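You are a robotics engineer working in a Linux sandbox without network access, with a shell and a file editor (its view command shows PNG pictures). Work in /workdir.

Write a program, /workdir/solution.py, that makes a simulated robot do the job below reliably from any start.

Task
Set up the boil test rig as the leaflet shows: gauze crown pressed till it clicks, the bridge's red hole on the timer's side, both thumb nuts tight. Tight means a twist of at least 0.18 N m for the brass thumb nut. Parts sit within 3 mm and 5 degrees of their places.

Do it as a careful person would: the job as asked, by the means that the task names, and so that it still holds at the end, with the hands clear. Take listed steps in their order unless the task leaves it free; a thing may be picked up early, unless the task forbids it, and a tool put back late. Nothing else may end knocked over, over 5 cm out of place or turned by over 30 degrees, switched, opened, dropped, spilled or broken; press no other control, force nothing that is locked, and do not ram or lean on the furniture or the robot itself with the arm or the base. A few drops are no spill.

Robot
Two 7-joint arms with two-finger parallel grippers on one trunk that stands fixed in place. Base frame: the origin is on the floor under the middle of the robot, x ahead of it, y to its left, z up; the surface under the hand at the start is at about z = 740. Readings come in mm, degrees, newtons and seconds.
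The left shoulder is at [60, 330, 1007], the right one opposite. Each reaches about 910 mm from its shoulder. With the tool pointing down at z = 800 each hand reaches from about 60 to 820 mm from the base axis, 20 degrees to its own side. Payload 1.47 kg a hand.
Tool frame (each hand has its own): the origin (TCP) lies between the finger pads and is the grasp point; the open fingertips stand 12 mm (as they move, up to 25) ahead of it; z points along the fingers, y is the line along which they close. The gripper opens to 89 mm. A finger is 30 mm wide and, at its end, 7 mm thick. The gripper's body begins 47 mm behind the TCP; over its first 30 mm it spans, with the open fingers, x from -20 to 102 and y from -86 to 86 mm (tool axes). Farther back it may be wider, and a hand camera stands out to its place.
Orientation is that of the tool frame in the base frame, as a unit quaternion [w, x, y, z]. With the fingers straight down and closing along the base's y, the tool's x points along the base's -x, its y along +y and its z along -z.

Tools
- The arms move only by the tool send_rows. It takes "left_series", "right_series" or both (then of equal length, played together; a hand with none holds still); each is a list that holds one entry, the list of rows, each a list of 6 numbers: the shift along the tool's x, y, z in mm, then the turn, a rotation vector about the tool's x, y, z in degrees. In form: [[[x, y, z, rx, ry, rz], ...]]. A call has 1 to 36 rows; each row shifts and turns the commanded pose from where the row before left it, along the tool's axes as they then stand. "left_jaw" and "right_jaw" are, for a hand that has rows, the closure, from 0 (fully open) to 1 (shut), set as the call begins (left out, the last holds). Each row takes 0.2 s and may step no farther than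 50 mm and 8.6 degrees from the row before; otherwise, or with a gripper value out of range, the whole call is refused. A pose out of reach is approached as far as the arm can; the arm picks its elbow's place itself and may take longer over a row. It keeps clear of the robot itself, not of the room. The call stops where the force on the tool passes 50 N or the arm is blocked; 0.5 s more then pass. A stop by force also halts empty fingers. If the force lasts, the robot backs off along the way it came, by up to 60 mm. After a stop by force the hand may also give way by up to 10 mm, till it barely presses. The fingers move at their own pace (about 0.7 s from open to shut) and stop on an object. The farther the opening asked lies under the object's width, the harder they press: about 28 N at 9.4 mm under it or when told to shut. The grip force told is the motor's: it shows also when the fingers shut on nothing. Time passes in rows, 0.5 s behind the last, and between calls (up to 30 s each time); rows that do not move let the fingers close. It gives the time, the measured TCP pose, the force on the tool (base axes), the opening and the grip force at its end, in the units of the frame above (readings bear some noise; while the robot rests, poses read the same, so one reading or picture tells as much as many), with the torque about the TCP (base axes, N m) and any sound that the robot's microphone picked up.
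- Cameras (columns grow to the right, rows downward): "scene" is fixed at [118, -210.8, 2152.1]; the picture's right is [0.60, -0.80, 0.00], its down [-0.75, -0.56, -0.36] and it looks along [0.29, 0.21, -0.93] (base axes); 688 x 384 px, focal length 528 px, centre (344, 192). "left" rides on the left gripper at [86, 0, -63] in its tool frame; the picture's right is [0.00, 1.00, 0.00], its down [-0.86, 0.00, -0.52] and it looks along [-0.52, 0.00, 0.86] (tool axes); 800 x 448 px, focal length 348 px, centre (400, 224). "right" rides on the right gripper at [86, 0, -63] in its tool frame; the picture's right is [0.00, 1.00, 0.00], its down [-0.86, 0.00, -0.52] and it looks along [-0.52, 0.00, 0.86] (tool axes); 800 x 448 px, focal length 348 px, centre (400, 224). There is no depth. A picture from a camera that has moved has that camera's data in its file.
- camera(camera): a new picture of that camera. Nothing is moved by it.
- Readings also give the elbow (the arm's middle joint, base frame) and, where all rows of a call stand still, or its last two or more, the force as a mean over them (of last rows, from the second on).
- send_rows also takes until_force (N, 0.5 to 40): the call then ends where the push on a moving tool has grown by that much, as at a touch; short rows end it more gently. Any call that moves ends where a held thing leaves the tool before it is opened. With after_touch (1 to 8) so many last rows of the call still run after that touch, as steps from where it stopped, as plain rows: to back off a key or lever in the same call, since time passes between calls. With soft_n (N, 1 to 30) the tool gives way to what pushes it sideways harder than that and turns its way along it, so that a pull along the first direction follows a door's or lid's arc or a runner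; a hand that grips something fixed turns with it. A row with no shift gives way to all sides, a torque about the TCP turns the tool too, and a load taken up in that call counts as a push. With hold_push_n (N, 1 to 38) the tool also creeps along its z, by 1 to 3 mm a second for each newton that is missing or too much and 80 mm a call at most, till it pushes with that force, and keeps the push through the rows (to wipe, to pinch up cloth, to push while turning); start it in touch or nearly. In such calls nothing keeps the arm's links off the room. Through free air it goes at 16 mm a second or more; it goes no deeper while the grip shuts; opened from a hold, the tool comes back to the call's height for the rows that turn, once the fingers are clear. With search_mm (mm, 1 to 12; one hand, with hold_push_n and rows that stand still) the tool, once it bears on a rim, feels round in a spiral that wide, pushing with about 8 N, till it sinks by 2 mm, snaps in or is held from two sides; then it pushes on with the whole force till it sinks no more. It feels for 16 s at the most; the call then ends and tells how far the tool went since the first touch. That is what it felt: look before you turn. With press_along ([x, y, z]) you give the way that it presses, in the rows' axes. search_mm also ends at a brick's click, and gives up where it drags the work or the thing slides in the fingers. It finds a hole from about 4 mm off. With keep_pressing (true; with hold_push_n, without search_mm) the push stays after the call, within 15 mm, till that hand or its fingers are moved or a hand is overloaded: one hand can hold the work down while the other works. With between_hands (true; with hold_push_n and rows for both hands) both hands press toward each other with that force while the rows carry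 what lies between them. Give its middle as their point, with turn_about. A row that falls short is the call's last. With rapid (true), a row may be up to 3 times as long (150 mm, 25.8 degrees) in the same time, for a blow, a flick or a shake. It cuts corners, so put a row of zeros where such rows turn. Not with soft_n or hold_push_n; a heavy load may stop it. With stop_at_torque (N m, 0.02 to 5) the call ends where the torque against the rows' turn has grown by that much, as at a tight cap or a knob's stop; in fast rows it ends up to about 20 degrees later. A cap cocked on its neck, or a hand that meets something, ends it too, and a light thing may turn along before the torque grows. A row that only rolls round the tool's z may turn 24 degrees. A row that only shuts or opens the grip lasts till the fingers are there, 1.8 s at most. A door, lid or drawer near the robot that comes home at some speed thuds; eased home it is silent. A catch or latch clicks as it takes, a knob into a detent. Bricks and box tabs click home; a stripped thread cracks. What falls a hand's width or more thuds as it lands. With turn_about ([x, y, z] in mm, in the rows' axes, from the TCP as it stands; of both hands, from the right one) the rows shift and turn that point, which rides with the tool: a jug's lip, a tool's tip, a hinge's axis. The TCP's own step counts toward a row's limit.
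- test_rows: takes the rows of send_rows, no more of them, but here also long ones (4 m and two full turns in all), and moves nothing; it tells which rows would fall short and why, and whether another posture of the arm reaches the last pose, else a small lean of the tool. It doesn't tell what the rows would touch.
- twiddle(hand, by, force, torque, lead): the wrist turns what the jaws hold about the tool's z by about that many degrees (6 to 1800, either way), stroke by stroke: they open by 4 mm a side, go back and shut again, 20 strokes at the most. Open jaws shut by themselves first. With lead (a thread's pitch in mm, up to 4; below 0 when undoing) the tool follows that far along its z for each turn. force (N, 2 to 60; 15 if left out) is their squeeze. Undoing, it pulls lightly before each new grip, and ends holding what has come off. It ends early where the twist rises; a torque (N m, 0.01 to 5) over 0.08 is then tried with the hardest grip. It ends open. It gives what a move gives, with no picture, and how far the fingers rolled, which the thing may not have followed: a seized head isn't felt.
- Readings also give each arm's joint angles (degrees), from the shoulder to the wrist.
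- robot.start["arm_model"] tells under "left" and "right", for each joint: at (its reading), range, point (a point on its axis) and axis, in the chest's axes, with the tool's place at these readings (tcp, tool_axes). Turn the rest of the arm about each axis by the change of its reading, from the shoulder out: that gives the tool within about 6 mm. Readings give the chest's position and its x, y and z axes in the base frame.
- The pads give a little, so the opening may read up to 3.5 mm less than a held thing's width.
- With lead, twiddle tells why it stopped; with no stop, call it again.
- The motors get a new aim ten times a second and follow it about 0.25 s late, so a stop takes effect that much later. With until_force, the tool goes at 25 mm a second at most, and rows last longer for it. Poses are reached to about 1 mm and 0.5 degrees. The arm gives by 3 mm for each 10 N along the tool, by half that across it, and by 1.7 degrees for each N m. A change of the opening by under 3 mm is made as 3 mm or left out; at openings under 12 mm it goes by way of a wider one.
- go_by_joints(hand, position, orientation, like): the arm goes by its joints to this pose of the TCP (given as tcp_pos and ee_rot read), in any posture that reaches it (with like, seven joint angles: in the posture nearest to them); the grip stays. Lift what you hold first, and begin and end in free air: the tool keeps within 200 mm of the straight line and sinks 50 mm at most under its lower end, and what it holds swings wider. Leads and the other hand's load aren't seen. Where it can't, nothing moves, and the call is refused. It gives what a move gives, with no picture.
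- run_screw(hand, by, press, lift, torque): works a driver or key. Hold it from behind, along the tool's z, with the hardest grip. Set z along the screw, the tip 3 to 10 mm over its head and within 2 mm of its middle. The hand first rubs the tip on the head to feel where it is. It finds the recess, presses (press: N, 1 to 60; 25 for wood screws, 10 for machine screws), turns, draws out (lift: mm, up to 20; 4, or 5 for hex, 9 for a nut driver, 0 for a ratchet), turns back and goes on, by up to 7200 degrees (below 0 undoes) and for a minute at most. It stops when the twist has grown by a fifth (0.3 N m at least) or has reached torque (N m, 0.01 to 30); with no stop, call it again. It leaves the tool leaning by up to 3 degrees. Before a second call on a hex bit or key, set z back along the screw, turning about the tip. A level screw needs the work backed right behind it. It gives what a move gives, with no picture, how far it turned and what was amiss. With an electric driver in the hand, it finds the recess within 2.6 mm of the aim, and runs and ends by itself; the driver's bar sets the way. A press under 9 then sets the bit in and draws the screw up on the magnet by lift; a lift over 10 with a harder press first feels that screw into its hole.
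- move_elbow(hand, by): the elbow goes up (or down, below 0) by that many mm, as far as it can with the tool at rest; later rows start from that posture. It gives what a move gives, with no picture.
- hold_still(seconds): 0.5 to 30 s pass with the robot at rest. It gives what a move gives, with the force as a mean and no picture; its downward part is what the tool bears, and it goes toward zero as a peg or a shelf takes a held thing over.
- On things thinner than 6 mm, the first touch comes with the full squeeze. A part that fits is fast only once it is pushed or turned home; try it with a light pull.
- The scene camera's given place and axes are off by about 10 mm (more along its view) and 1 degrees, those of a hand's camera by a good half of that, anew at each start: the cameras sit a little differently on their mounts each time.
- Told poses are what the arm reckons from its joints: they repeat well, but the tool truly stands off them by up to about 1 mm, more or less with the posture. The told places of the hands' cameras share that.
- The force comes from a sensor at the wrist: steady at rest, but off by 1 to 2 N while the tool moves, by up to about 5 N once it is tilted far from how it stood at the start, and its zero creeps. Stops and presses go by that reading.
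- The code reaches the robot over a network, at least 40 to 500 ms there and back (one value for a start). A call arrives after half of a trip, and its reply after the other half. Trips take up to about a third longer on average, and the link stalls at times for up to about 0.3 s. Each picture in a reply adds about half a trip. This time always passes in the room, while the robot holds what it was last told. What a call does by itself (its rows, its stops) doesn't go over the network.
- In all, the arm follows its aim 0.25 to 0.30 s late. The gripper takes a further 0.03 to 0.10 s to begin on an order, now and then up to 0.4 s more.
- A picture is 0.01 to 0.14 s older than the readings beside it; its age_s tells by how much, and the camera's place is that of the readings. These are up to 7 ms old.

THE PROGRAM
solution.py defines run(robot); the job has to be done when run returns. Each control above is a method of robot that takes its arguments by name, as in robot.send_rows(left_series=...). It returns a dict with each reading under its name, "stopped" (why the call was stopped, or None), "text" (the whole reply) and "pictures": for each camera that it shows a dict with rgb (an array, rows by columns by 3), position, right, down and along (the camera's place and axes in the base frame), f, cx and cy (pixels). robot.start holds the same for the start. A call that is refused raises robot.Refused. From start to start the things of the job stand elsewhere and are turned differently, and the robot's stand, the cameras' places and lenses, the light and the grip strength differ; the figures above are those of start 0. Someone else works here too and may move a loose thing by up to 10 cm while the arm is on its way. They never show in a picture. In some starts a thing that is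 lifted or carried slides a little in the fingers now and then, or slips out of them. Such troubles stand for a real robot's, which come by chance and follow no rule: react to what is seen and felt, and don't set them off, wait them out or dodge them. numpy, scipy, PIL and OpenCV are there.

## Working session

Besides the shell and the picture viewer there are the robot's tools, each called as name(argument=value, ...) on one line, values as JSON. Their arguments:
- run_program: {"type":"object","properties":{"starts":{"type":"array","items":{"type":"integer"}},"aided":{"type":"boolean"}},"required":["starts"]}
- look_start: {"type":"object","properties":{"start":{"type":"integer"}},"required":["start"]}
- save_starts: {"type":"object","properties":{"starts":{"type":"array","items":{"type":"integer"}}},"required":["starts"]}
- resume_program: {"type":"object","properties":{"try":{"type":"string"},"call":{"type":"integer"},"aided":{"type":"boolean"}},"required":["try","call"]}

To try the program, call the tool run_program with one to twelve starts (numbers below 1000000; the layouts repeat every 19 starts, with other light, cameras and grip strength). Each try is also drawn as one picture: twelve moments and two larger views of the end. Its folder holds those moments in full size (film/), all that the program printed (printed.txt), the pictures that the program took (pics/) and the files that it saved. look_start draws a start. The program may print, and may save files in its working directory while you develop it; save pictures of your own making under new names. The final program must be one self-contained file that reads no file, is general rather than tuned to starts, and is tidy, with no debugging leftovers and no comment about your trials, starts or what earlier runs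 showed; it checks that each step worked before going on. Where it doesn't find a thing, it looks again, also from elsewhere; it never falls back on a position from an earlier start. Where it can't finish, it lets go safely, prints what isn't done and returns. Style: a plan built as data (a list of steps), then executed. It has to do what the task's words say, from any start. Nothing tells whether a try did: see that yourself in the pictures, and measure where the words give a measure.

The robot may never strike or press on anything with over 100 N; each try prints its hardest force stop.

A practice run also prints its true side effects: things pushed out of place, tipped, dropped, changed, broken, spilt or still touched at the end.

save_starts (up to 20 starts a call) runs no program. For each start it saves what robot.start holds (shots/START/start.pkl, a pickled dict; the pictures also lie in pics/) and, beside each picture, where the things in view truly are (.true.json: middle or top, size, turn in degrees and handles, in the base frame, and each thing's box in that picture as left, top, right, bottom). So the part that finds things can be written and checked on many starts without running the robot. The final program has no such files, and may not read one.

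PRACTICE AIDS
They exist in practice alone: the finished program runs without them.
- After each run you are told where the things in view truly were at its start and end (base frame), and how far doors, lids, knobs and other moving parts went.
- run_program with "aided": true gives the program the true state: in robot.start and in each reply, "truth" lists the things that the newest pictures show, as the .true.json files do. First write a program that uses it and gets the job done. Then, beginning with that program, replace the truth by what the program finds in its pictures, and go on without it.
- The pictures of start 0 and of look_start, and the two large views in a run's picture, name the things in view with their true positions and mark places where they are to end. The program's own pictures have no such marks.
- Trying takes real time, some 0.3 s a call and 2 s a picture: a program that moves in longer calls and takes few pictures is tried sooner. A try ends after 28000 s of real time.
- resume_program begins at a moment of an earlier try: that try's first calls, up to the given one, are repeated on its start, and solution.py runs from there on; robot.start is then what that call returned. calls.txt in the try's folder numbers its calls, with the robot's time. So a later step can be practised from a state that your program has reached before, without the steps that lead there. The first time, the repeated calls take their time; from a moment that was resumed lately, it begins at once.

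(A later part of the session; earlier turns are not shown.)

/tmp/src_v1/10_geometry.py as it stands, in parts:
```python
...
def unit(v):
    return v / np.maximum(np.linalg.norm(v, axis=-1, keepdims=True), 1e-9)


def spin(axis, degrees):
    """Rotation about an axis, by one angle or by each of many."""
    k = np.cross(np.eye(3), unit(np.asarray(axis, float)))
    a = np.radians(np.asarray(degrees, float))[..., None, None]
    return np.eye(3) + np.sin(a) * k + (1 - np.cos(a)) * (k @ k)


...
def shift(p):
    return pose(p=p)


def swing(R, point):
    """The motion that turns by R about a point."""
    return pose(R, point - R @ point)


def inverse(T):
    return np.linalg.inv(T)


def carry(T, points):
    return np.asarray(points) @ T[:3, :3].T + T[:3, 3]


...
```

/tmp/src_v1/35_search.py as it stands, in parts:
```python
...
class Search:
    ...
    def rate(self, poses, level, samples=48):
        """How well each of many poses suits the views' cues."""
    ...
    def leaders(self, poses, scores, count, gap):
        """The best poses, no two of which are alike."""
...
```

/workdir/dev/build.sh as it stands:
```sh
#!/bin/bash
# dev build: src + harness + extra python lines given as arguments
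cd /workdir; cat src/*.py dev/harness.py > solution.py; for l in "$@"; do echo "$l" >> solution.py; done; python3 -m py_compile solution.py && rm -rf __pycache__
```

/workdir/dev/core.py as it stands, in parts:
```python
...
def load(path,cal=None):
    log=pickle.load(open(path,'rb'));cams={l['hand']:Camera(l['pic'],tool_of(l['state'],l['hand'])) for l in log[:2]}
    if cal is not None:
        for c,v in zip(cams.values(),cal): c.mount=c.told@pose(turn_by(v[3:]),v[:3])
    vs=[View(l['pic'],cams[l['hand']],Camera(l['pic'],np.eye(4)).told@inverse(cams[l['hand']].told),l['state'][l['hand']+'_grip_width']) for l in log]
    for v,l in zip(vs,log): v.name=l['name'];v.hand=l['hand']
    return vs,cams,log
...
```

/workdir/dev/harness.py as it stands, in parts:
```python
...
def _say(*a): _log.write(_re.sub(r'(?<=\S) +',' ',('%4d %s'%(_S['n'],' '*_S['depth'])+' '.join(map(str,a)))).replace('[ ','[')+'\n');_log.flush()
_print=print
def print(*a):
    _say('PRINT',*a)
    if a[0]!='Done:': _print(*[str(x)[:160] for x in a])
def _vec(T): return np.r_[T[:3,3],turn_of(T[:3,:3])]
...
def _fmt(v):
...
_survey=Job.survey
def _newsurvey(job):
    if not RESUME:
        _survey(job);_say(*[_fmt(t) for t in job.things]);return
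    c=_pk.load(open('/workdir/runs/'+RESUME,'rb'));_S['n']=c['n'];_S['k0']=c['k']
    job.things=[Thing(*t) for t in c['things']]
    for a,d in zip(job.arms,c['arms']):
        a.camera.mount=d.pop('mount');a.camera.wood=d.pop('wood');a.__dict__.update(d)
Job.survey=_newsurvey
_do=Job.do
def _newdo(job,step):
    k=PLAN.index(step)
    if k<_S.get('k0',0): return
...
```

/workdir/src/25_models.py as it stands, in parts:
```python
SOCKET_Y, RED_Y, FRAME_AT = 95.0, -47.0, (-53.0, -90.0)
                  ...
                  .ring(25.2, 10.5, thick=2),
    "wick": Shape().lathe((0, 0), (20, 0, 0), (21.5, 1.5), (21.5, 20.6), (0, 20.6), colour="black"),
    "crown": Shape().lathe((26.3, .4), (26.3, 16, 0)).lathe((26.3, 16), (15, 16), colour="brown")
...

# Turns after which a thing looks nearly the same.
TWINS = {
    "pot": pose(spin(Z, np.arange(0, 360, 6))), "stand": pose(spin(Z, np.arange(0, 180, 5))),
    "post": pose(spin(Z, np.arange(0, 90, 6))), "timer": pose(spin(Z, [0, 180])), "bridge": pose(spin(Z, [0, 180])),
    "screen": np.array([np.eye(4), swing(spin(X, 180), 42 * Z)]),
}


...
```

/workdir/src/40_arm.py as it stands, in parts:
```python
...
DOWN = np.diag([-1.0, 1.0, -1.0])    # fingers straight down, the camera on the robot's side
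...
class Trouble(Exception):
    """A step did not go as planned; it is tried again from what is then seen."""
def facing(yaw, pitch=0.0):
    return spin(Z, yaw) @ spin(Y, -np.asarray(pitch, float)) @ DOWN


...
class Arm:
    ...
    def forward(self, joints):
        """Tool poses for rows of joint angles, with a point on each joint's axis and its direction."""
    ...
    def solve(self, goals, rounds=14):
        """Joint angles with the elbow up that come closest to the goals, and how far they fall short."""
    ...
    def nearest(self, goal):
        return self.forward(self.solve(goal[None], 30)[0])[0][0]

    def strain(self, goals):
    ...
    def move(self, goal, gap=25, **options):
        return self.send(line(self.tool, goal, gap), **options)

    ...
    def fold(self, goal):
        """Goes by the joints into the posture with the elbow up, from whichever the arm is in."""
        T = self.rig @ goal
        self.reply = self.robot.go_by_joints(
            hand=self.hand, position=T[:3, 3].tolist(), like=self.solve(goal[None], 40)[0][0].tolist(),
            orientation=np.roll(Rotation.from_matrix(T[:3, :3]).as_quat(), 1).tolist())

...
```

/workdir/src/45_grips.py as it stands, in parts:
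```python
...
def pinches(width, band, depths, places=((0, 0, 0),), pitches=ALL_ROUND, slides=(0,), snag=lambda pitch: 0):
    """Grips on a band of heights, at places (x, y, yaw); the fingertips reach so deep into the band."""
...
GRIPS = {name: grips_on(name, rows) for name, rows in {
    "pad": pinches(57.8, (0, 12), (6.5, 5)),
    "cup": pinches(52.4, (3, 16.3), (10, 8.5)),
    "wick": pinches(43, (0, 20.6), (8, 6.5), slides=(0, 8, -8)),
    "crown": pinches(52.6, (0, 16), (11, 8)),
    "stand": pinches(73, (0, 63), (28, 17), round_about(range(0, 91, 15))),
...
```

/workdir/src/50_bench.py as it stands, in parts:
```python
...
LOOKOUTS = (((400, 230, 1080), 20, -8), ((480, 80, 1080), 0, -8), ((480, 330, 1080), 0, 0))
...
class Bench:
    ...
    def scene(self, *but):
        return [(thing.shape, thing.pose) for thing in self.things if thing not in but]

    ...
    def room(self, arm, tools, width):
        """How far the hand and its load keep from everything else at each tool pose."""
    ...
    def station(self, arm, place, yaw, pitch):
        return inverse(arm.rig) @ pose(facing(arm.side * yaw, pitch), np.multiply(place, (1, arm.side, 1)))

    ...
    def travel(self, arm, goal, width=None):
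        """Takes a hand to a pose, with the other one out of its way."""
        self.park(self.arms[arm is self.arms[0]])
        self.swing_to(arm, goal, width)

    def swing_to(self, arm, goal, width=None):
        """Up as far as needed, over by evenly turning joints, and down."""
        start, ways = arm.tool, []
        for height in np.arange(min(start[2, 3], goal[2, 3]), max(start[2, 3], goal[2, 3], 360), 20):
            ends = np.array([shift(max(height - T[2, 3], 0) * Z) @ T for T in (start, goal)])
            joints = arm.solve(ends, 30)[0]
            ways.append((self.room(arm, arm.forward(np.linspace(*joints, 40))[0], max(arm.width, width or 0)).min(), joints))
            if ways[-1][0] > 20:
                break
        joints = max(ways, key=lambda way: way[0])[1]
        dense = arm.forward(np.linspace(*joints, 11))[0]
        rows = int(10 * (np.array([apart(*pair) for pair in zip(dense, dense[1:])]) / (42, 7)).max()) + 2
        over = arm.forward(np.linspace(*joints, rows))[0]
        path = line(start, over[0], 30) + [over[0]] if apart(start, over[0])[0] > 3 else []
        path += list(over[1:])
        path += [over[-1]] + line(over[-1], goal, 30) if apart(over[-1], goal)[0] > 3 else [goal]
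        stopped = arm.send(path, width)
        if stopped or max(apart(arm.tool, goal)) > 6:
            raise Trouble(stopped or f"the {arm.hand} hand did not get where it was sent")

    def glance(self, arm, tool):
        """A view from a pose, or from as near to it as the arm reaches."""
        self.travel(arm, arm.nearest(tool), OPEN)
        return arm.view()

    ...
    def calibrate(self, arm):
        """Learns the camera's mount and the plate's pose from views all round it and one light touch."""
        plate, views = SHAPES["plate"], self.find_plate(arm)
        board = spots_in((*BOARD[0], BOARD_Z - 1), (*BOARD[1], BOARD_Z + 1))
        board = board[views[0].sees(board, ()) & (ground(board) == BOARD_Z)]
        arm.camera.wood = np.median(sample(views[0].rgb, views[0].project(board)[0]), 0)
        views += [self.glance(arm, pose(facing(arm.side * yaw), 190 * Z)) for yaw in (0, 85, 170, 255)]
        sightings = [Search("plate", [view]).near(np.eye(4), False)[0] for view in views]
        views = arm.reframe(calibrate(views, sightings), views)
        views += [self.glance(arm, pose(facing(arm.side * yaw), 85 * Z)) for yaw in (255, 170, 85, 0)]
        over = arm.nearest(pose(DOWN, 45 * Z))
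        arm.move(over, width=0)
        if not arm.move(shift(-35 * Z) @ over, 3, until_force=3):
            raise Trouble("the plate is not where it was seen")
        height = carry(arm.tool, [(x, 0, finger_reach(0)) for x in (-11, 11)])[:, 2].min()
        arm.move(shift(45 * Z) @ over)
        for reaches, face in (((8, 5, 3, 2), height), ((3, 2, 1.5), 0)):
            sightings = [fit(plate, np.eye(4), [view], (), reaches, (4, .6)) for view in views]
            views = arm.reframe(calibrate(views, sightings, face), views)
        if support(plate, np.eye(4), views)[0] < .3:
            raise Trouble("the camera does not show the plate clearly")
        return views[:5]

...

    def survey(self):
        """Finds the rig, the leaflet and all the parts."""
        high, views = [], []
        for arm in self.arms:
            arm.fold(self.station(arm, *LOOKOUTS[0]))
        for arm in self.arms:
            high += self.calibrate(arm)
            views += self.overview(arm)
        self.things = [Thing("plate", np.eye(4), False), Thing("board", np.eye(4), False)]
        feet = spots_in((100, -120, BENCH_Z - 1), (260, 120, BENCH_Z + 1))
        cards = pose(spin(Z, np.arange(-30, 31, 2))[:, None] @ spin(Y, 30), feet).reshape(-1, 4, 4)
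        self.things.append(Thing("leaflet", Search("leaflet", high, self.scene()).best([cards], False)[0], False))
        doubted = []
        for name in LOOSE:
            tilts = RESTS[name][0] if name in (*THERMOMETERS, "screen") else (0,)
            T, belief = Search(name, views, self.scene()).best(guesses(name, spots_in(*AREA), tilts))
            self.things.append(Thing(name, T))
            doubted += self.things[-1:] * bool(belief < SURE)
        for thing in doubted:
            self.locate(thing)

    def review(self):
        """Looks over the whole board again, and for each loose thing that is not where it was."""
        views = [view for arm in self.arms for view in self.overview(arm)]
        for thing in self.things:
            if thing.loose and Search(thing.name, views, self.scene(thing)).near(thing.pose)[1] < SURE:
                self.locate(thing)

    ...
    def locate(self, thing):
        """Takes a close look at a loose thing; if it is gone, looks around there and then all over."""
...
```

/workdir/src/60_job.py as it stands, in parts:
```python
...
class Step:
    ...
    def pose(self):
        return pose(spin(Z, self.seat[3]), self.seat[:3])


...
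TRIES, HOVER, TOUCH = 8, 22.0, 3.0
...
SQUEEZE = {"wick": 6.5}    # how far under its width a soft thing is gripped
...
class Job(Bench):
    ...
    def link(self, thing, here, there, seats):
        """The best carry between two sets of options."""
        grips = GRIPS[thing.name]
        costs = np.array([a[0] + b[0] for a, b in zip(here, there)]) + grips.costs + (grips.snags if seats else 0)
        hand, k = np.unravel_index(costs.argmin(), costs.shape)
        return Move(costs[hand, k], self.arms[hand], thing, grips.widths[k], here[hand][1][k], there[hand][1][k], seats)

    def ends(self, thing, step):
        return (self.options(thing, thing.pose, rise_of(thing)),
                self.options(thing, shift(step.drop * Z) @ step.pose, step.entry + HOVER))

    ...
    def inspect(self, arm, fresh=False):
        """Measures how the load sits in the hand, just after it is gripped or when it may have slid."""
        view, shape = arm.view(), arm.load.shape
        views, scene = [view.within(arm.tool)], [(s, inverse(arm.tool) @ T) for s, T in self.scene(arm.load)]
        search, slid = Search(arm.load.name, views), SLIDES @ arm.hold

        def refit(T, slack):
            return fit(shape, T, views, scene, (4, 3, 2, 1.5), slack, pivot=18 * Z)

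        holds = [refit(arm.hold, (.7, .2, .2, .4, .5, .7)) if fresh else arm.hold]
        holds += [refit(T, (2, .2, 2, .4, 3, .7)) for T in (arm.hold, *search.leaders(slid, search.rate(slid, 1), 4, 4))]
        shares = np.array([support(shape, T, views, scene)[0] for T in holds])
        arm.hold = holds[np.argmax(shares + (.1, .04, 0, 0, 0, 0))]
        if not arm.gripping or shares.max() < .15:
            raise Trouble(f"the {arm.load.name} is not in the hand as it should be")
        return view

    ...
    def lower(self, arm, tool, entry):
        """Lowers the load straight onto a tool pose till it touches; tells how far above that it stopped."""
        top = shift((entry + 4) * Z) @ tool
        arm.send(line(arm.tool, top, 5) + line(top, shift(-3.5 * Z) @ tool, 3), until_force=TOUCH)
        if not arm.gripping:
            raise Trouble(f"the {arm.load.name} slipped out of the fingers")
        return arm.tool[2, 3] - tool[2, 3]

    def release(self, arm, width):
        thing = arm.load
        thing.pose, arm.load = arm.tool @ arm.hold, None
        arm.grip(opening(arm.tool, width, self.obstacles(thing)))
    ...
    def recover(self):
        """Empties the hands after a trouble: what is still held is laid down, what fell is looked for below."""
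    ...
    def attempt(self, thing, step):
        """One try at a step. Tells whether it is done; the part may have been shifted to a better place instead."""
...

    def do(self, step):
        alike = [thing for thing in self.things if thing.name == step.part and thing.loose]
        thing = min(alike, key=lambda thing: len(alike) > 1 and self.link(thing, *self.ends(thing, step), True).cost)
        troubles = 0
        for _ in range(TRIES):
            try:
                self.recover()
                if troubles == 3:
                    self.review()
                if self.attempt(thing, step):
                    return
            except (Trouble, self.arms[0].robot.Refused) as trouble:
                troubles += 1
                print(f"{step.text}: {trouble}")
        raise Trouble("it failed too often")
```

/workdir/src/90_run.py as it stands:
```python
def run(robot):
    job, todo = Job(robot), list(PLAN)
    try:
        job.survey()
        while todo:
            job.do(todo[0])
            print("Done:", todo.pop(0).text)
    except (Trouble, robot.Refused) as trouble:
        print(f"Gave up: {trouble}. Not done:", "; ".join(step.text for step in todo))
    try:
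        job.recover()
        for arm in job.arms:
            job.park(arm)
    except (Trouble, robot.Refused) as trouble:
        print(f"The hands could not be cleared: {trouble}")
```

View /tmp/a.png

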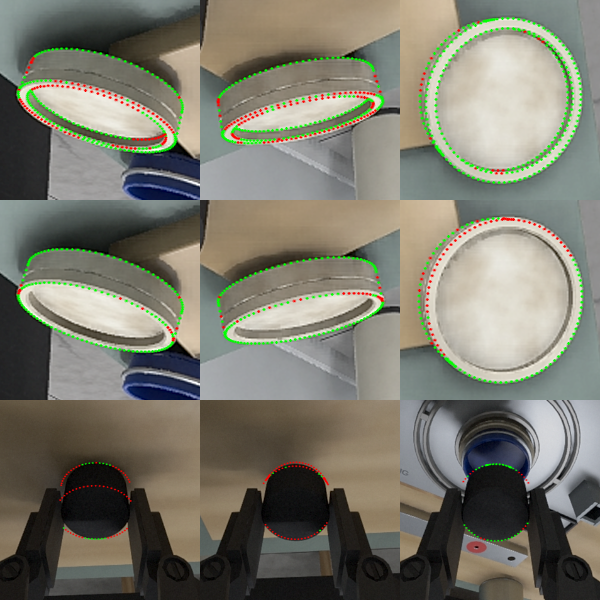

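```bash
cd /workdir; python3 - <<'E'
def sub(p,a,b):
    s=open(p).read();assert s.count(a)==1,(p,a,s.count(a));open(p,'w').write(s.replace(a,b))
sub('src/25_models.py','''(21.5, 20.6), (0, 20.6), colour="black"),''','''(21.5, 20.5), (20, 22, 0), (0, 22), colour="black"),''')
sub('src/25_models.py','''# Turns after which a thing looks nearly the same.
TWINS = {
    "pot": pose(spin(Z, np.arange(0, 360, 6))), "stand": pose(spin(Z, np.arange(0, 180, 5))),
    "post": pose(spin(Z, np.arange(0, 90, 6))), "timer": pose(spin(Z, [0, 180])), "bridge": pose(spin(Z, [0, 180])),
    "screen": np.array([np.eye(4), swing(spin(X, 180), 42 * Z)]),
}
''','''
def twins(yaws=(0,), height=0.0):
    """Turns about z and, for a thing of that height, the same turns upside down."""
    turns = pose(spin(Z, yaws))
    return np.vstack([turns, turns @ swing(spin(X, 180), height / 2 * Z)]) if height else turns


# Turns after which a thing looks nearly the same.
TWINS = {
    "pad": twins(height=12), "cup": twins(height=16.6), "wick": twins(height=22), "crown": twins(height=16.4),
    "stand": twins(range(0, 180, 5), 62.9), "pot": twins(range(0, 360, 6)), "screen": twins(height=84),
    "post": twins(range(0, 90, 6)), "bridge": twins((0, 180), 9.8), "timer": twins((0, 180), 18.2),
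}
''')
sub('src/40_arm.py','''        return self.forward(self.solve(goal[None], 30)[0])[0][0]
''','''        """The goal, drawn towards the shoulder as far as needed for the arm to reach it."""
        inward = unit((carry(inverse(self.rig), self.pivots[1]) - goal[:3, 3]) * (1, 1, 0))
        goals = shift(np.multiply.outer(np.arange(0, 300, 6), inward)) @ goal
        reached = self.solve(goals, 20)[1] < .5
        if not reached.any():
            raise Trouble(f"the {self.hand} arm does not reach that far")
        return goals[reached.argmax()]
''')
sub('src/50_bench.py','''            ends = np.array([shift(max(height - T[2, 3], 0) * Z) @ T for T in (start, goal)])
''','''            ends = np.array([arm.nearest(shift(max(height - T[2, 3], 0) * Z) @ T) for T in (start, goal)])
''')
sub('src/50_bench.py','''        over = arm.nearest(pose(DOWN, 45 * Z))
        arm.move(over, width=0)
''','''        over = pose(facing(arm.side * 90), (FRAME_AT[0], -arm.side * FRAME_AT[1], 45))
        self.travel(arm, shift(45 * Z) @ over, 0)
        arm.move(over)
''')
sub('src/50_bench.py','''        views += [self.glance(arm, pose(facing(arm.side * yaw), 85 * Z)) for yaw in (255, 170, 85, 0)]
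''','''        views += [self.glance(arm, pose(facing(arm.side * yaw), 85 * Z)) for yaw in (255, 170, 0, 85)]
''')
sub('src/45_grips.py','''    "pad": pinches(57.8, (0, 12), (6.5, 5)),
    "cup": pinches(52.4, (3, 16.3), (10, 8.5)),
    "wick": pinches(43, (0, 20.6), (8, 6.5), slides=(0, 8, -8)),
    "crown": pinches(52.6, (0, 16), (11, 8)),''','''    "pad": pinches(57.8, (0, 12), (6.5, 5), slides=(0, 10, -10)),
    "cup": pinches(52.4, (3, 16.3), (10, 8.5), slides=(0, 10, -10)),
    "wick": pinches(43, (0, 22), (9.4, 7.9), slides=(0, 8, -8)),
    "crown": pinches(52.6, (0, 16), (11, 8), slides=(0, 10, -10)),''')
sub('src/60_job.py','''        holds = [refit(arm.hold, (.7, .2, .2, .4, .5, .7)) if fresh else arm.hold]
        holds += [refit(T, (2, .2, 2, .4, 3, .7)) for T in (arm.hold, *search.leaders(slid, search.rate(slid, 1), 4, 4))]
''','''        if not arm.gripping:
            raise Trouble(f"the {arm.load.name} slipped out of the fingers")
        if arm.load.name in SQUEEZE:
            return view
        holds = [refit(arm.hold, (.7, .2, .2, .4, .5, .7)) if fresh else arm.hold]
        holds += [refit(T, (2, .2, 2, .4, 3, .7)) for T in (arm.hold, *search.leaders(slid, search.rate(slid, 1), 4, 4))]
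''')
sub('src/60_job.py','''        if not arm.gripping or shares.max() < .15:''','''        if shares.max() < .15:''')
E
grep -n "def swing_to" -A22 src/50_bench.py | head -30; python3 - <<'E'
import json,glob
for t in json.load(open(glob.glob('/workdir/shots/13/pics/*scene.true.json')[0])): print(t if 'wick' in str(t) else '',end='')
E
```

```text
78:    def swing_to(self, arm, goal, width=None):
79-        """Up as far as needed, over by evenly turning joints, and down."""
80-        start, ways = arm.tool, []
81-        for height in np.arange(min(start[2, 3], goal[2, 3]), max(start[2, 3], goal[2, 3], 360), 20):
82-            ends = np.array([arm.nearest(shift(max(height - T[2, 3], 0) * Z) @ T) for T in (start, goal)])
83-            joints = arm.solve(ends, 30)[0]
84-            ways.append((self.room(arm, arm.forward(np.linspace(*joints, 40))[0], max(arm.width, width or 0)).min(), joints))
85-            if ways[-1][0] > 20:
86-                break
87-        joints = max(ways, key=lambda way: way[0])[1]
88-        dense = arm.forward(np.linspace(*joints, 11))[0]
89-        rows = int(10 * (np.array([apart(*pair) for pair in zip(dense, dense[1:])]) / (42, 7)).max()) + 2
90-        over = arm.forward(np.linspace(*joints, rows))[0]
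91-        path = line(start, over[0], 30) + [over[0]] if apart(start, over[0])[0] > 3 else []
92-        path += list(over[1:])
93-        path += [over[-1]] + line(over[-1], goal, 30) if apart(over[-1], goal)[0] > 3 else [goal]
94-        stopped = arm.send(path, width)
95-        if stopped or max(apart(arm.tool, goal)) > 6:
96-            raise Trouble(stopped or f"the {arm.hand} hand did not get where it was sent")
97-
98-    def glance(self, arm, tool):
99-        """A view from a pose, or from as near to it as the arm reaches."""
100-        self.travel(arm, arm.nearest(tool), OPEN)
```

```bash
cd /workdir; cat > dev/ed.py <<'E'
def sub(p,a,b):
    p='/workdir/src/'+p if '/' not in p else p
    import glob
    p=glob.glob(p+'*')[0]
    s=open(p).read();assert s.count(a)==1,(p,a,s.count(a));open(p,'w').write(s.replace(a,b))
E
python3 - <<'E'
exec(open('/workdir/dev/ed.py').read())
sub('40','''        reached = self.solve(goals, 20)[1] < .5
        if not reached.any():
            raise Trouble(f"the {self.hand} arm does not reach that far")
        return goals[reached.argmax()]
''','''        return goals[np.argmax(self.solve(goals, 20)[1] < .5)]
''')
sub('50','''max(start[2, 3], goal[2, 3], 360), 20):''','''max(start[2, 3], goal[2, 3], 360) + 1, 20):''')
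sub('50','''            joints = arm.solve(ends, 30)[0]
            ways.append((self.room(arm, arm.forward(np.linspace(*joints, 40))[0], max(arm.width, width or 0)).min(), joints))
            if ways[-1][0] > 20:
                break
        joints = max(ways, key=lambda way: way[0])[1]
''','''            joints, short = arm.solve(ends, 30)
            if short.max() < 2:
                ways.append((self.room(arm, arm.forward(np.linspace(*joints, 40))[0], widest).min(), joints))
                if ways[-1][0] > 20:
                    break
        if not ways:
            raise Trouble(f"the {arm.hand} arm does not reach that far")
        joints = max(ways, key=lambda way: way[0])[1]
''')
sub('50','''        start, ways = arm.tool, []
''','''        start, ways, widest = arm.tool, [], max(arm.width, width or 0)
''')
sub('50','''        high, views = [], []
        for arm in self.arms:
            arm.fold(self.station(arm, *LOOKOUTS[0]))
        for arm in self.arms:
''','''        high, views, self.things = [], [], []
        for arm in self.arms:
''')
sub('50','''    def survey(self):
''','''    def unfold(self):
        for arm in self.arms:
            arm.fold(self.station(arm, *LOOKOUTS[0]))

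    def survey(self):
''')
sub('50','''        for thing in doubted:
            self.locate(thing)
''','''        for thing in doubted:
            self.locate(thing)
        return True
''')
sub('60','''    def do(self, step):
        alike = [thing for thing in self.things if thing.name == step.part and thing.loose]
        thing = min(alike, key=lambda thing: len(alike) > 1 and self.link(thing, *self.ends(thing, step), True).cost)
        troubles = 0
        for _ in range(TRIES):
            try:
                self.recover()
                if troubles == 3:
                    self.review()
                if self.attempt(thing, step):
                    return
            except (Trouble, self.arms[0].robot.Refused) as trouble:
                troubles += 1
                print(f"{step.text}: {trouble}")
        raise Trouble("it failed too often")
''','''    def persist(self, text, attempt):
        """Repeats an attempt till it tells that it is done; after many troubles, everything is looked at anew."""
        troubles = 0
        for _ in range(TRIES):
            try:
                self.recover()
                if troubles == 3 and self.things:
                    troubles = 0
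                    self.review()
                if attempt():
                    return
            except (Trouble, self.arms[0].robot.Refused) as trouble:
                troubles += 1
                print(f"{text}: {trouble}")
        raise Trouble("it failed too often")

    def do(self, step):
        alike = [thing for thing in self.things if thing.name == step.part and thing.loose]
        thing = min(alike, key=lambda thing: len(alike) > 1 and self.link(thing, *self.ends(thing, step), True).cost)
        self.persist(step.text, lambda: self.attempt(thing, step))
''')
sub('90','''        job.survey()
''','''        job.unfold()
        job.persist("finding the parts", job.survey)
''')
sub('/workdir/dev/harness.py','''        _survey(job);_say(*[_fmt(t) for t in job.things]);return
''','''        _survey(job);_say(*[_fmt(t) for t in job.things[3:]]);return True
''')
sub('/workdir/dev/harness.py','''a.__dict__.update(d)
''','''a.__dict__.update(d)
    return True
_unfold=Job.unfold
Job.unfold=lambda job: RESUME or _unfold(job)
''')
E
dev/build.sh
```

```text
(no output)
```

run_program(starts=[0,4,10,13], aided=true)

```text
start 0: the program ran to its end; ended at 1591 s after 547 calls; force stops 0; side effects: none; picture: runs/014_start0/film.png
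truly, at the start (base frame, mm): cream heat pad middle [424.0, 417.0, 755.0], turned -118.0 degrees; blue burner cup middle [419.0, 334.0, 756.0], turned -12.0 degrees; black felt wick middle [503.0, 410.0, 763.0], turned -173.0 degrees; tall mesh pot stand middle [616.0, 389.0, 784.0], turned 75.0 degrees; tapered test pot middle [478.0, -173.0, 781.0], turned -105.0 degrees; vented test pot lid middle [448.0, -296.0, 764.0], turned 43.0 degrees; half windscreen middle [776.0, 301.0, 791.0], turned 49.0 degrees; half windscreen middle [690.0, -162.0, 794.0], turned 70.0 degrees; square post middle [580.0, -205.0, 831.0], turned -90.0 degrees; square post middle [580.0, -275.0, 831.0], turned -90.0 degrees; thermometer bridge middle [535.0, 50.0, 757.0], turned -90.0 degrees; blue dial thermometer middle [612.0, -316.0, 769.0], turned 179.0 degrees; red dial thermometer middle [721.0, -290.0, 810.0], turned -90.0 degrees; yellow timer middle [480.0, -57.0, 761.0], turned -47.0 degrees; gauze crown middle [606.0, 293.0, 760.0], turned -123.0 degrees; brass thumb nut middle [480.0, 130.0, 759.0], turned 135.0 degrees
truly, at the end (base frame, mm): cream heat pad middle [666.0, 50.0, 768.0], turned 89.0 degrees; tall mesh pot stand middle [664.0, 50.0, 794.0], turned 93.0 degrees; tapered test pot middle [671.0, 52.0, 847.0], turned -80.0 degrees; vented test pot lid middle [665.0, 50.0, 882.0], turned -17.0 degrees; half windscreen middle [633.0, 50.0, 804.0], turned 90.0 degrees; half windscreen middle [701.0, 52.0, 806.0], turned -86.0 degrees; square post middle [665.0, 146.0, 841.0], turned -1.0 degrees; square post middle [665.0, -45.0, 841.0], turned -1.0 degrees; thermometer bridge middle [665.0, 50.0, 907.0], turned -90.0 degrees; blue dial thermometer middle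 [666.0, 50.0, 883.0], turned 174.0 degrees; red dial thermometer middle [664.0, 2.0, 872.0], turned 29.0 degrees; yellow timer middle [613.0, -40.0, 771.0], turned -90.0 degrees; brass thumb nut middle [665.0, -45.0, 919.0], turned 153.0 degrees; brass thumb nut middle [665.0, 146.0, 919.0], turned -104.0 degrees
far windscreen in the groove: the screen has slid too far in the fingers
left post in its socket: the fingers did not get round the post
calls 547 sim 1591 real 2228 cpu 246

start 4: the program ran to its end; ended at 869 s after 289 calls; force stops 0; side effects: none; picture: runs/014_start4/film.png
truly, at the start (base frame, mm): cream heat pad middle [465.0, 63.0, 758.0], turned 150.0 degrees; blue burner cup middle [419.0, 184.0, 756.0], turned 164.0 degrees; black felt wick middle [480.0, 301.0, 756.0], turned -167.0 degrees; tall mesh pot stand middle [639.0, 302.0, 779.0], turned -38.0 degrees; tapered test pot middle [449.0, -276.0, 781.0], turned -155.0 degrees; vented test pot lid middle [450.0, -422.0, 764.0], turned -67.0 degrees; half windscreen middle [709.0, 143.0, 794.0], turned 154.0 degrees; half windscreen middle [679.0, -336.0, 794.0], turned 65.0 degrees; square post middle [580.0, -355.0, 831.0], turned -90.0 degrees; square post middle [580.0, -425.0, 831.0], turned -90.0 degrees; thermometer bridge middle [535.0, -100.0, 757.0], turned -90.0 degrees; blue dial thermometer middle [656.0, -440.0, 799.0], turned -90.0 degrees; red dial thermometer middle [722.0, -440.0, 810.0], turned -90.0 degrees; yellow timer middle [550.0, -490.0, 756.0], turned -180.0 degrees; gauze crown middle [583.0, 155.0, 760.0], turned 67.0 degrees; brass thumb nut middle [470.0, -55.0, 759.0], turned -90.0 degrees
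truly, at the end (base frame, mm): cream heat pad middle [665.0, -99.0, 768.0], turned 139.0 degrees; blue burner cup middle [666.0, -99.0, 778.0], turned -163.0 degrees; black felt wick middle [665.0, -99.0, 784.0], turned 40.0 degrees; tall mesh pot stand middle [639.0, 302.0, 779.0], turned -38.0 degrees; tapered test pot middle [449.0, -276.0, 781.0], turned -155.0 degrees; vented test pot lid middle [450.0, -422.0, 764.0], turned -67.0 degrees; half windscreen middle [709.0, 143.0, 794.0], turned 154.0 degrees; half windscreen middle [679.0, -336.0, 794.0], turned 65.0 degrees; square post middle [580.0, -355.0, 831.0], turned -90.0 degrees; square post middle [580.0, -425.0, 831.0], turned -90.0 degrees; thermometer bridge middle [535.0, -100.0, 757.0], turned -90.0 degrees; blue dial thermometer middle [656.0, -440.0, 799.0], turned -90.0 degrees; red dial thermometer middle [722.0, -440.0, 810.0], turned -90.0 degrees; yellow timer middle [550.0, -490.0, 756.0], turned -180.0 degrees; gauze crown middle [583.0, 155.0, 760.0], turned 67.0 degrees; brass thumb nut middle [470.0, -55.0, 759.0], turned -90.0 degrees
wick in the cup: the wick does not show in its seat
wick in the cup: no hand can get at the wick
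wick in the cup: no hand can get at the wick
wick in the cup: no hand can get at the wick
wick in the cup: no hand can get at the wick
wick in the cup: no hand can get at the wick
wick in the cup: no hand can get at the wick
wick in the cup: no hand can get at the wick
Gave up: it failed too often. Not done: wick in the cup; gauze crown clicked onto the cup; mesh stand round the burner; pot on the stand; lid on the pot; far windscreen in the groove; near windscreen 
calls 289 sim 868 real 980 cpu 220

start 10: the program ran to its end; ended at 1548 s after 559 calls; force stops 0; side effects: none; picture: runs/014_start10/film.png
truly, at the start (base frame, mm): cream heat pad middle [525.0, 150.0, 758.0], turned 92.0 degrees; blue burner cup middle [533.0, 223.0, 760.0], turned -90.0 degrees; black felt wick middle [472.0, 297.0, 758.0], turned -123.0 degrees; tall mesh pot stand middle [629.0, 321.0, 784.0], turned -8.0 degrees; tapered test pot middle [498.0, -193.0, 781.0], turned 150.0 degrees; vented test pot lid middle [543.0, -403.0, 764.0], turned -78.0 degrees; half windscreen middle [752.0, 206.0, 794.0], turned 50.0 degrees; half windscreen middle [823.0, -207.0, 790.0], turned 177.0 degrees; square post middle [630.0, -305.0, 831.0], turned -90.0 degrees; square post middle [630.0, -375.0, 831.0], turned -90.0 degrees; thermometer bridge middle [585.0, -50.0, 757.0], turned -90.0 degrees; blue dial thermometer middle [686.0, -331.0, 769.0], turned -149.0 degrees; red dial thermometer middle [772.0, -390.0, 810.0], turned -90.0 degrees; yellow timer middle [662.0, -245.0, 761.0], turned 141.0 degrees; gauze crown middle [635.0, 197.0, 760.0], turned -73.0 degrees; brass thumb nut middle [509.0, 53.0, 759.0], turned -4.0 degrees
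truly, at the end (base frame, mm): cream heat pad middle [715.0, -49.0, 768.0], turned 65.0 degrees; blue burner cup middle [715.0, -49.0, 778.0], turned 76.0 degrees; black felt wick middle [715.0, -49.0, 784.0], turned 78.0 degrees; tall mesh pot stand middle [629.0, 321.0, 784.0], turned -8.0 degrees; tapered test pot middle [498.0, -193.0, 781.0], turned 150.0 degrees; vented test pot lid middle [543.0, -403.0, 764.0], turned -78.0 degrees; half windscreen middle [752.0, 206.0, 794.0], turned 50.0 degrees; half windscreen middle [823.0, -207.0, 790.0], turned 177.0 degrees; square post middle [630.0, -305.0, 831.0], turned -90.0 degrees; square post middle [630.0, -375.0, 831.0], turned -90.0 degrees; thermometer bridge middle [585.0, -50.0, 757.0], turned -90.0 degrees; blue dial thermometer middle [689.0, -329.0, 769.0], turned -149.0 degrees; red dial thermometer middle [772.0, -390.0, 810.0], turned -90.0 degrees; yellow timer middle [662.0, -245.0, 761.0], turned 141.0 degrees; gauze crown middle [615.0, 180.0, 760.0], turned 157.0 degrees; brass thumb nut middle [509.0, 53.0, 759.0], turned -4.0 degrees
burner cup on the pad: the left hand did not get where it was sent
wick in the cup: the wick slipped out of the fingers
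wick in the cup: the fingers did not get round the wick
wick in the cup: the left hand did not get where it was sent
gauze crown clicked onto the cup: the left hand did not get where it was sent
gauze crown clicked onto the cup: the left hand did not get where it was sent
gauze crown clicked onto the cup: the left hand did not get where it was sent
gauze crown clicked onto the cup: the left hand did not get where it was sent
gauze crown clicked onto the cup: the left hand did not get where it was sent
gauze crown clicked onto the cup: the left hand did not get where it was sent
gauze crown clicked onto the cup: the left hand did not get where it was sent
gauze crown clicked onto the cup: the left hand did not get where it was sent
Gave up: it failed too often. Not done: gauze crown clicked onto the cup; mesh stand round the burner; pot on the stand; lid on the pot; far windscreen in the groove; near windscreen in the groove; le
calls 559 sim 1547 real 1915 cpu 447

start 13: the program ran to its end; ended at 1551 s after 536 calls; force stops 0; side effects: none; picture: runs/014_start13/film.png
truly, at the start (base frame, mm): cream heat pad middle [433.0, 235.0, 758.0], turned -90.0 degrees; blue burner cup middle [394.0, 314.0, 760.0], turned 20.0 degrees; black felt wick middle [376.0, 400.0, 759.0], turned 108.0 degrees; tall mesh pot stand middle [574.0, 272.0, 784.0], turned -133.0 degrees; tapered test pot middle [389.0, -89.0, 781.0], turned 134.0 degrees; vented test pot lid middle [462.0, -259.0, 764.0], turned 86.0 degrees; half windscreen middle [687.0, 255.0, 794.0], turned -98.0 degrees; half windscreen middle [712.0, -139.0, 791.0], turned 148.0 degrees; square post middle [530.0, -205.0, 831.0], turned -90.0 degrees; square post middle [530.0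, -275.0, 831.0], turned -90.0 degrees; thermometer bridge middle [485.0, 50.0, 757.0], turned -90.0 degrees; blue dial thermometer middle [606.0, -290.0, 799.0], turned -90.0 degrees; red dial thermometer middle [582.0, -207.0, 762.0], turned 12.0 degrees; yellow timer middle [481.0, -336.0, 759.0], turned -143.0 degrees; gauze crown middle [564.0, 436.0, 758.0], turned -103.0 degrees; brass thumb nut middle [436.0, 163.0, 759.0], turned -41.0 degrees
truly, at the end (base frame, mm): cream heat pad middle [615.0, 50.0, 768.0], turned -5.0 degrees; tall mesh pot stand middle [615.0, 50.0, 794.0], turned -90.0 degrees; tapered test pot middle [623.0, 51.0, 847.0], turned -88.0 degrees; vented test pot lid middle [614.0, 50.0, 882.0], turned -142.0 degrees; half windscreen middle [648.0, 50.0, 804.0], turned -90.0 degrees; half windscreen middle [583.0, 51.0, 804.0], turned 90.0 degrees; square post middle [615.0, 145.0, 841.0], turned -1.0 degrees; square post middle [615.0, -45.0, 841.0], turned -91.0 degrees; thermometer bridge middle [616.0, 50.0, 907.0], turned -90.0 degrees; blue dial thermometer middle [615.0, 51.0, 883.0], turned 41.0 degrees; red dial thermometer middle [615.0, 3.0, 872.0], turned 176.0 degrees; yellow timer middle [562.0, -40.0, 771.0], turned -90.0 degrees; brass thumb nut middle [615.0, -45.0, 919.0], turned -146.0 degrees; brass thumb nut middle [615.0, 145.0, 919.0], turned 158.0 degrees
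right post in its socket: the fingers did not get round the post
right post in its socket: the fingers did not get round the post
calls 536 sim 1550 real 2184 cpu 237
```

```bash
cd /workdir; cat > dev/lg.sh <<'E'
#!/bin/bash
# dev/lg.sh RUN FROM TO : log between calls
awk -v a=$2 -v b=$3 '$1>=a && $1<=b' /workdir/runs/$1/log.txt | grep -v "examine\|CHECKPOINT\|seat_of" | cut -c1-${4:-200}
E
chmod +x dev/lg.sh; grep -n "PRINT\|check" runs/014_start0/log.txt | cut -c1-170; grep "twiddle\|hold_push" runs/014_start0/log.txt | cut -c1-420
```

```text
31:  90 < check <pad [-0.2 -0.5 6.2] t0> off 0.6 0.5 err[-0.7 0.2 -0.5] t0/0 0.73/506 0.73
32:  90 PRINT Done: heat pad in the inner ring
50: 112 < check <cup [0.2 0.1 14.8] t1> off 0.4 0.7 err[-0.2 -0.2 0. ] t1/0 0.58/517 0.51
51: 112 PRINT Done: burner cup on the pad
69: 134 < check <wick [0.4 1.4 21.9] t1> off 2.1 0.5 err[-1. 0. -0.6] t1/0 0.69/154 0.59
70: 134 PRINT Done: wick in the cup
92: 161 < check <crown [0.1 -0.1 31. ] t1> off 0.7 1.0 err[-0.4 -1.5 -1.4] t1/0 0.64/351 0.62
93: 161 PRINT Done: gauze crown clicked onto the cup
112: 195 < check <stand [0.5 -0.5 33.9] t0> off 0.7 0.4 err[-0.9 -0.8 -0.7] t0/0 0.70/881 0.70
113: 195 PRINT Done: mesh stand round the burner
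131: 218 < check <pot [1. 0. 82.2] t0> off 1.0 0.2 err[-0.6 -0.3 0.3] t0/0 0.56/600 0.56
132: 218 PRINT Done: pot on the stand
150: 241 < check <lid [0.8 -1.6 114.9] t1> off 2.2 0.6 err[-0.7 -0.9 -0.1] t1/0 0.59/346 0.61
151: 241 PRINT Done: lid on the pot
166: 256 PRINT far windscreen in the groove: the screen has slid too far in the fingers
190: 288 < check <screen [37.9 0. 42.6] t0> off 1.0 0.4 err[-4.2 -2.3 -3.1] t0/5 0.31/474 0.30
191: 288 PRINT Done: far windscreen in the groove
210: 313 < check <screen [-38.3 -0.2 42.9] t0> off 0.8 0.8 err[-0. 0.5 -1. ] t0/0 0.64/498 0.64
211: 313 PRINT Done: near windscreen in the groove
221: 325 PRINT left post in its socket: the fingers did not get round the post
237: 347 < check <post [-0.1 95. 79. ] t0> off 0.9 0.5 err[-0.6 -0.4 -1.5] t0/0 0.67/448 0.67
238: 347 PRINT Done: left post in its socket
256: 369 < check <post [-0.5 -95.4 78.7] t0> off 1.1 0.3 err[-0.8 -0.7 -1.8] t0/0 0.68/395 0.68
257: 369 PRINT Done: right post in its socket
276: 394 < check <bridge [1.4 -0.4 145.4] t1> off 1.5 0.6 err[-0.1 -0.1 -0.3] t1/0 0.79/991 0.79
277: 394 PRINT Done: bridge on the posts, red hole on the timer's side
299: 422 < check <nut [0.6 95.6 158.2] t1> off 1.0 0.8 err[185.2 15.3 159.8] t1/0 0.64/193 0.32
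300: 422 PRINT Done: left thumb nut tight
322: 451 < check <nut [0.2 -95.2 158.3] t1> off 0.1 0.8 err[-0.2 -0.5 0. ] t1/0 0.59/191 0.38
323: 451 PRINT Done: right thumb nut tight
354: 492 < check <blue [1.1 -0.1 156.8] t1> off 2.9 0.5 err[-0.1 -0.7 -0.1] t1/0 0.35/233 0.69
355: 492 PRINT Done: blue thermometer in the blue hole
382: 523 < check <red [-0.6 -48. 154.1] t0> off 2.5 0.4 err[-0.1 -0.6 -0.7] t0/0 0.73/302 0.74
383: 523 PRINT Done: red thermometer in the red hole
401: 546 < check <timer [-53.1 -90.3 10.1] t0> off 1.1 0.2 err[-1.5 -0.7 0.6] t0/0 0.73/364 0.73
402: 546 PRINT Done: timer in its frame
 156 . l hold_push_n=14 p [3.3 -1.3 59.5] F [-4. 1.2 13.4] w 36.4 2.6 heard: snap
 411 . l twiddle by=600 torque=0.26 lead=1.25 p [0.3 97.6 186.4] F [0.4 0.2 -0.1] w 44.4 0.1 fingers rolled: 600.0 strokes: 5 STOPPED= None T [-0.03, 0.08, 0.0]
 413 . l twiddle by=600 torque=0.26 lead=1.25 p [-0.4 97.4 184.1] F [0.2 0.1 0.1] w 44.4 0.0 fingers rolled: 600.0 strokes: 5 STOPPED= None T [-0.01, 0.05, 0.0]
 415 . l twiddle by=600 torque=0.26 lead=1.25 p [-0.9 97.4 183.9] F [0.5 0.4 0.1] w 44.4 0.0 fingers rolled: 600.0 strokes: 5 STOPPED= None T [-0.05, 0.09, 0.0]
 417 . l twiddle by=600 torque=0.26 lead=1.25 p [-0.3 96.2 182.5] F [0.1 0.2 0. ] w 43.6 0.1 fingers rolled: 361.0 strokes: 5 stopped: the twist at the wrist rose to the torque asked for STOPPED= the twist at the wrist rose to the torque asked for T [-0.03, 0.04, 0.01]
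 440 . r twiddle by=600 torque=0.26 lead=1.25 p [-1.4 -95.2 185.5] F [-0.2 -0.2 0.1] w 45.2 0.2 fingers rolled: 600.0 strokes: 5 STOPPED= None T [0.03, -0.03, 0.0]
 442 . r twiddle by=600 torque=0.26 lead=1.25 p [-1.7 -95. 184. ] F [-0.2 -0.3 0.4] w 45.2 0.0 fingers rolled: 600.0 strokes: 5 STOPPED= None T [0.04, -0.04, -0.01]
 444 . r twiddle by=600 torque=0.26 lead=1.25 p [-2. -95.3 182.3] F [-0.1 -0.4 0.7] w 45.2 0.0 fingers rolled: 600.0 strokes: 5 STOPPED= None T [0.06, -0.01, -0.01]
 446 . r twiddle by=600 torque=0.26 lead=1.25 p [-1.7 -95.4 180.8] F [-0.3 -0.6 0.3] w 45.6 0.0 fingers rolled: 352.0 strokes: 5 stopped: the twist at the wrist rose to the torque asked for STOPPED= the twist at the wrist rose to the torque asked for T [0.08, -0.04, 0.0]
```

View /workdir/runs/014_start0/film.png

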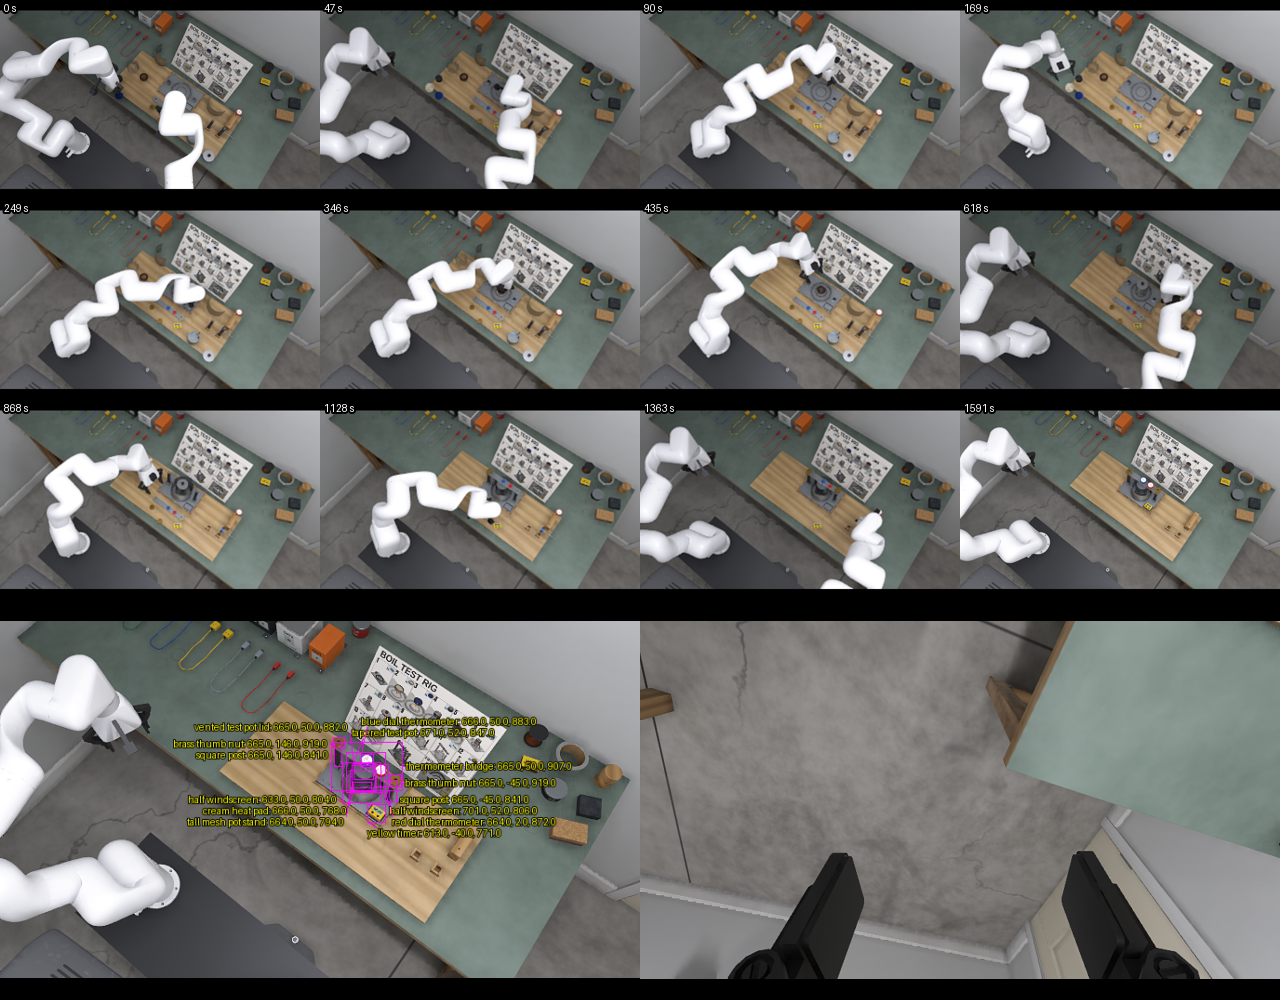

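```bash
cd /workdir; dev/lg.sh 014_start0 241 326 210
```

```text
 241 < check <lid [0.8 -1.6 114.9] t1> off 2.2 0.6 err[-0.7 -0.9 -0.1] t1/0 0.59/346 0.61
 241 PRINT Done: lid on the pot
 241 > do 'far windscreen' [541s/744s]
 247 < locate True <screen [18.6 -210.1 33.3] t0>err[-0.3 -0.7 -0.5] t0/0
 247 > take Move(right screen c5.4 w3 p8 lean8/8 seat) [557s/761s]
 249 support 0.64/261 [54.6 -223. -10. ]
 250 . r until_force=5 p [19.3 -176.5 87.3] F [-0.5 -0.6 0. ] w 16.4 0.0
 251 . r right_jaw=1.0 p [19.2 -176.4 87.2] F [-0.5 -0.6 0. ] w 3.6 25.1
 252 < inspect [49.4 -31.4 97.3 -86.1 149.8 5.2] err[0.3 0.2 -1.2] t1/1 0.60/235 0.60 0.59 0.35 0.51 0.33
 253 . r until_force=12 p [19.7 -176. 116.2] F [-0.8 -0.6 -0.8] w 3.6 25.4
 254 < inspect [49.4 -31.4 97.3 -86.1 149.8 5.2] err[-0.2 -0.4 -1.2] t1/1 0.69/235 0.70 0.70 0.69 0.69 0.69
 254 > insert Move(right screen c5.4 w3 p8 lean8/8 seat) 'far windscreen' [569s/774s]
 256 < inspect [51.4 -27.9 97.6 88.8 -153.5 1.8] err[-0.5 -0.5 -1.1] t11/11 0.19/167 0.23 0.51 0.34 0.31 0.31
 256 PRINT far windscreen in the groove: the screen has slid too far in the fingers
 256 > lay right [-12.8 -202.1 87.6 -154.8 -89.5 -4.1] 3.60 [578s/791s]
 259 . r until_force=3.0 p [-12.3 -201.5 87. ] F [-0.3 -0.5 0.5] w 3.6 25.4 stopped in row 14 TOUCH
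 259 < lower 5.39 
 260 . r right_jaw=0.81 p [-12.3 -201.5 87. ] F [-0.3 -0.4 0.3] w 16.8 0.0
 268 < locate True <screen [0.8 -229.5 33.3] t0>err[0.3 0.2 -0.5] t0/0
 268 > take Move(right screen c3.9 w3 p14 lean14/14 seat) [610s/831s]
 270 support 0.62/258 [39.1 -228.9 -10. ]
 271 . r until_force=5 p [-9.4 -195.3 89.9] F [-0.6 -0.5 -0.2] w 15.6 0.0
 272 . r right_jaw=1.0 p [-9.9 -194.5 89.4] F [-0.6 -0.4 -0.1] w 4.0 25.5
 273 < inspect [48.2 -33.8 99.4 -84.2 144.9 9.8] err[-1.7 -0. -1.2] t0/2 0.27/225 0.27 0.23 0.21 0.24 0.27
 274 . r until_force=12 p [-10. -194.8 120. ] F [-0.6 -0.6 -0.6] w 4.0 25.2
 275 < inspect [47.6 -34.2 99.7 -82.9 144.8 8.7] err[-1. -0.6 -1.6] t1/2 0.27/225 0.41 0.25 0.29 0.38 0.28
 275 > insert Move(right screen c3.9 w3 p14 lean14/14 seat) 'far windscreen' [626s/846s]
 278 < inspect [47.6 -34.2 99.7 -82.9 144.8 8.7] err[0.2 -0.6 -0.8] t1/2 0.46/153 0.52 0.48 0.38 0.34 0.35
 279 . r until_force=3.0 p [48.7 -34. 103.3] F [0.1 -1.3 1.3] w 4.0 25.2 stopped in row 9 TOUCH
 279 < lower 3.57 
 281 < inspect [47.6 -34.2 99.7 -82.9 144.8 8.7] err[-0.6 -1.4 -1.2] t0/1 0.43/147 0.49 0.36 0.45 0.37 0.38
 282 . r until_force=3.0 p [48.5 -34.5 102.8] F [0.2 -1.3 0.7] w 4.0 25.9 stopped in row 9 TOUCH
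 282 < lower 3.07 
 283 . r right_jaw=0.9 p [47.3 -34.6 101.8] F [0. -1. 0.4] w 8.0 0.1
 288 < check <screen [37.9 0. 42.6] t0> off 1.0 0.4 err[-4.2 -2.3 -3.1] t0/5 0.31/474 0.30
 288 PRINT Done: far windscreen in the groove
 288 > do 'near windscree' [659s/898s]
 293 . l left_jaw=0.0 p [60.8 334.5 134.3] F [2.4 0.1 0.1] w 88.8 0.0
 296 < locate True <screen [107.1 254.7 30.8] t9>err[0.3 -1. -0.8] t9/9
 296 > take Move(left screen c3.1 w3 p-14 lean9/14 seat) [685s/921s]
 298 support 0.63/257 [128.9 229.6 -16.8]
 299 . l until_force=5 p [105.2 270.4 88.4] F [0. -0.1 0.2] w 15.6 0.0
 300 . l left_jaw=1.0 p [105. 271.1 87.5] F [-0.2 0.2 0.1] w 4.0 25.6
 301 < inspect [58.3 -5.9 98.8 108.7 -129.8 14.5] err[-0.2 -1.2 -1.4] t9/8 0.61/204 0.62 0.64 0.43 0.38 0.43
 302 . l until_force=12 p [105.1 271.1 117.8] F [0. 0.2 -0.3] w 4.0 25.7
 303 < inspect [58.3 -5.9 98.8 108.7 -129.8 14.5] err[0. -1.2 -1.1] t9/8 0.61/204 0.65 0.65 0.66 0.65 0.46
 303 > insert Move(left screen c3.1 w3 p-14 lean9/14 seat) 'near windscree' [696s/937s]
 305 < inspect [58.2 -5. 98.1 109.3 -129.7 14.8] err[0.9 0.3 1.1] t1/1 0.55/173 0.63 0.58 0.31 0.37 0.42
 306 . l until_force=3.0 p [-57.9 4.9 98.7] F [-0.3 0.4 0.1] w 4.0 25.3 stopped in row 10 TOUCH
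 306 < lower 0.65 
 307 . l left_jaw=0.9 p [-58.5 5.7 98.7] F [-0.4 0.2 -0.1] w 8.0 0.1
 313 < check <screen [-38.3 -0.2 42.9] t0> off 0.8 0.8 err[-0. 0.5 -1. ] t0/0 0.64/498 0.64
 313 PRINT Done: near windscreen in the groove
 313 > do 'left post in i' [721s/970s]
 320 < locate True <post [-85.1 -254.8 69.5] t0>err[-0.4 -0.2 -1. ] t0/0
 320 > take Move(right post c3.0 w14 p-22 lean22/22 seat) [741s/990s]
 322 support 0.43/195 [-84.4 -254.6 -10. ]
 323 . r until_force=5 p [-84.6 -237.5 154.5] F [-1.4 -0.3 1.2] w 28.8 0.1 stopped in row 5 TOUCH
 324 . r right_jaw=0.7 p [-86.2 -237.7 154.2] F [-1.6 -0.6 2.3] w 28.4 0.1
 325 . r p [-86.6 -237.2 155.5] F [-3.3 -0.6 0.6] w 28.1 0.0
 325 PRINT left post in its socket: the fingers did not get round the post
```

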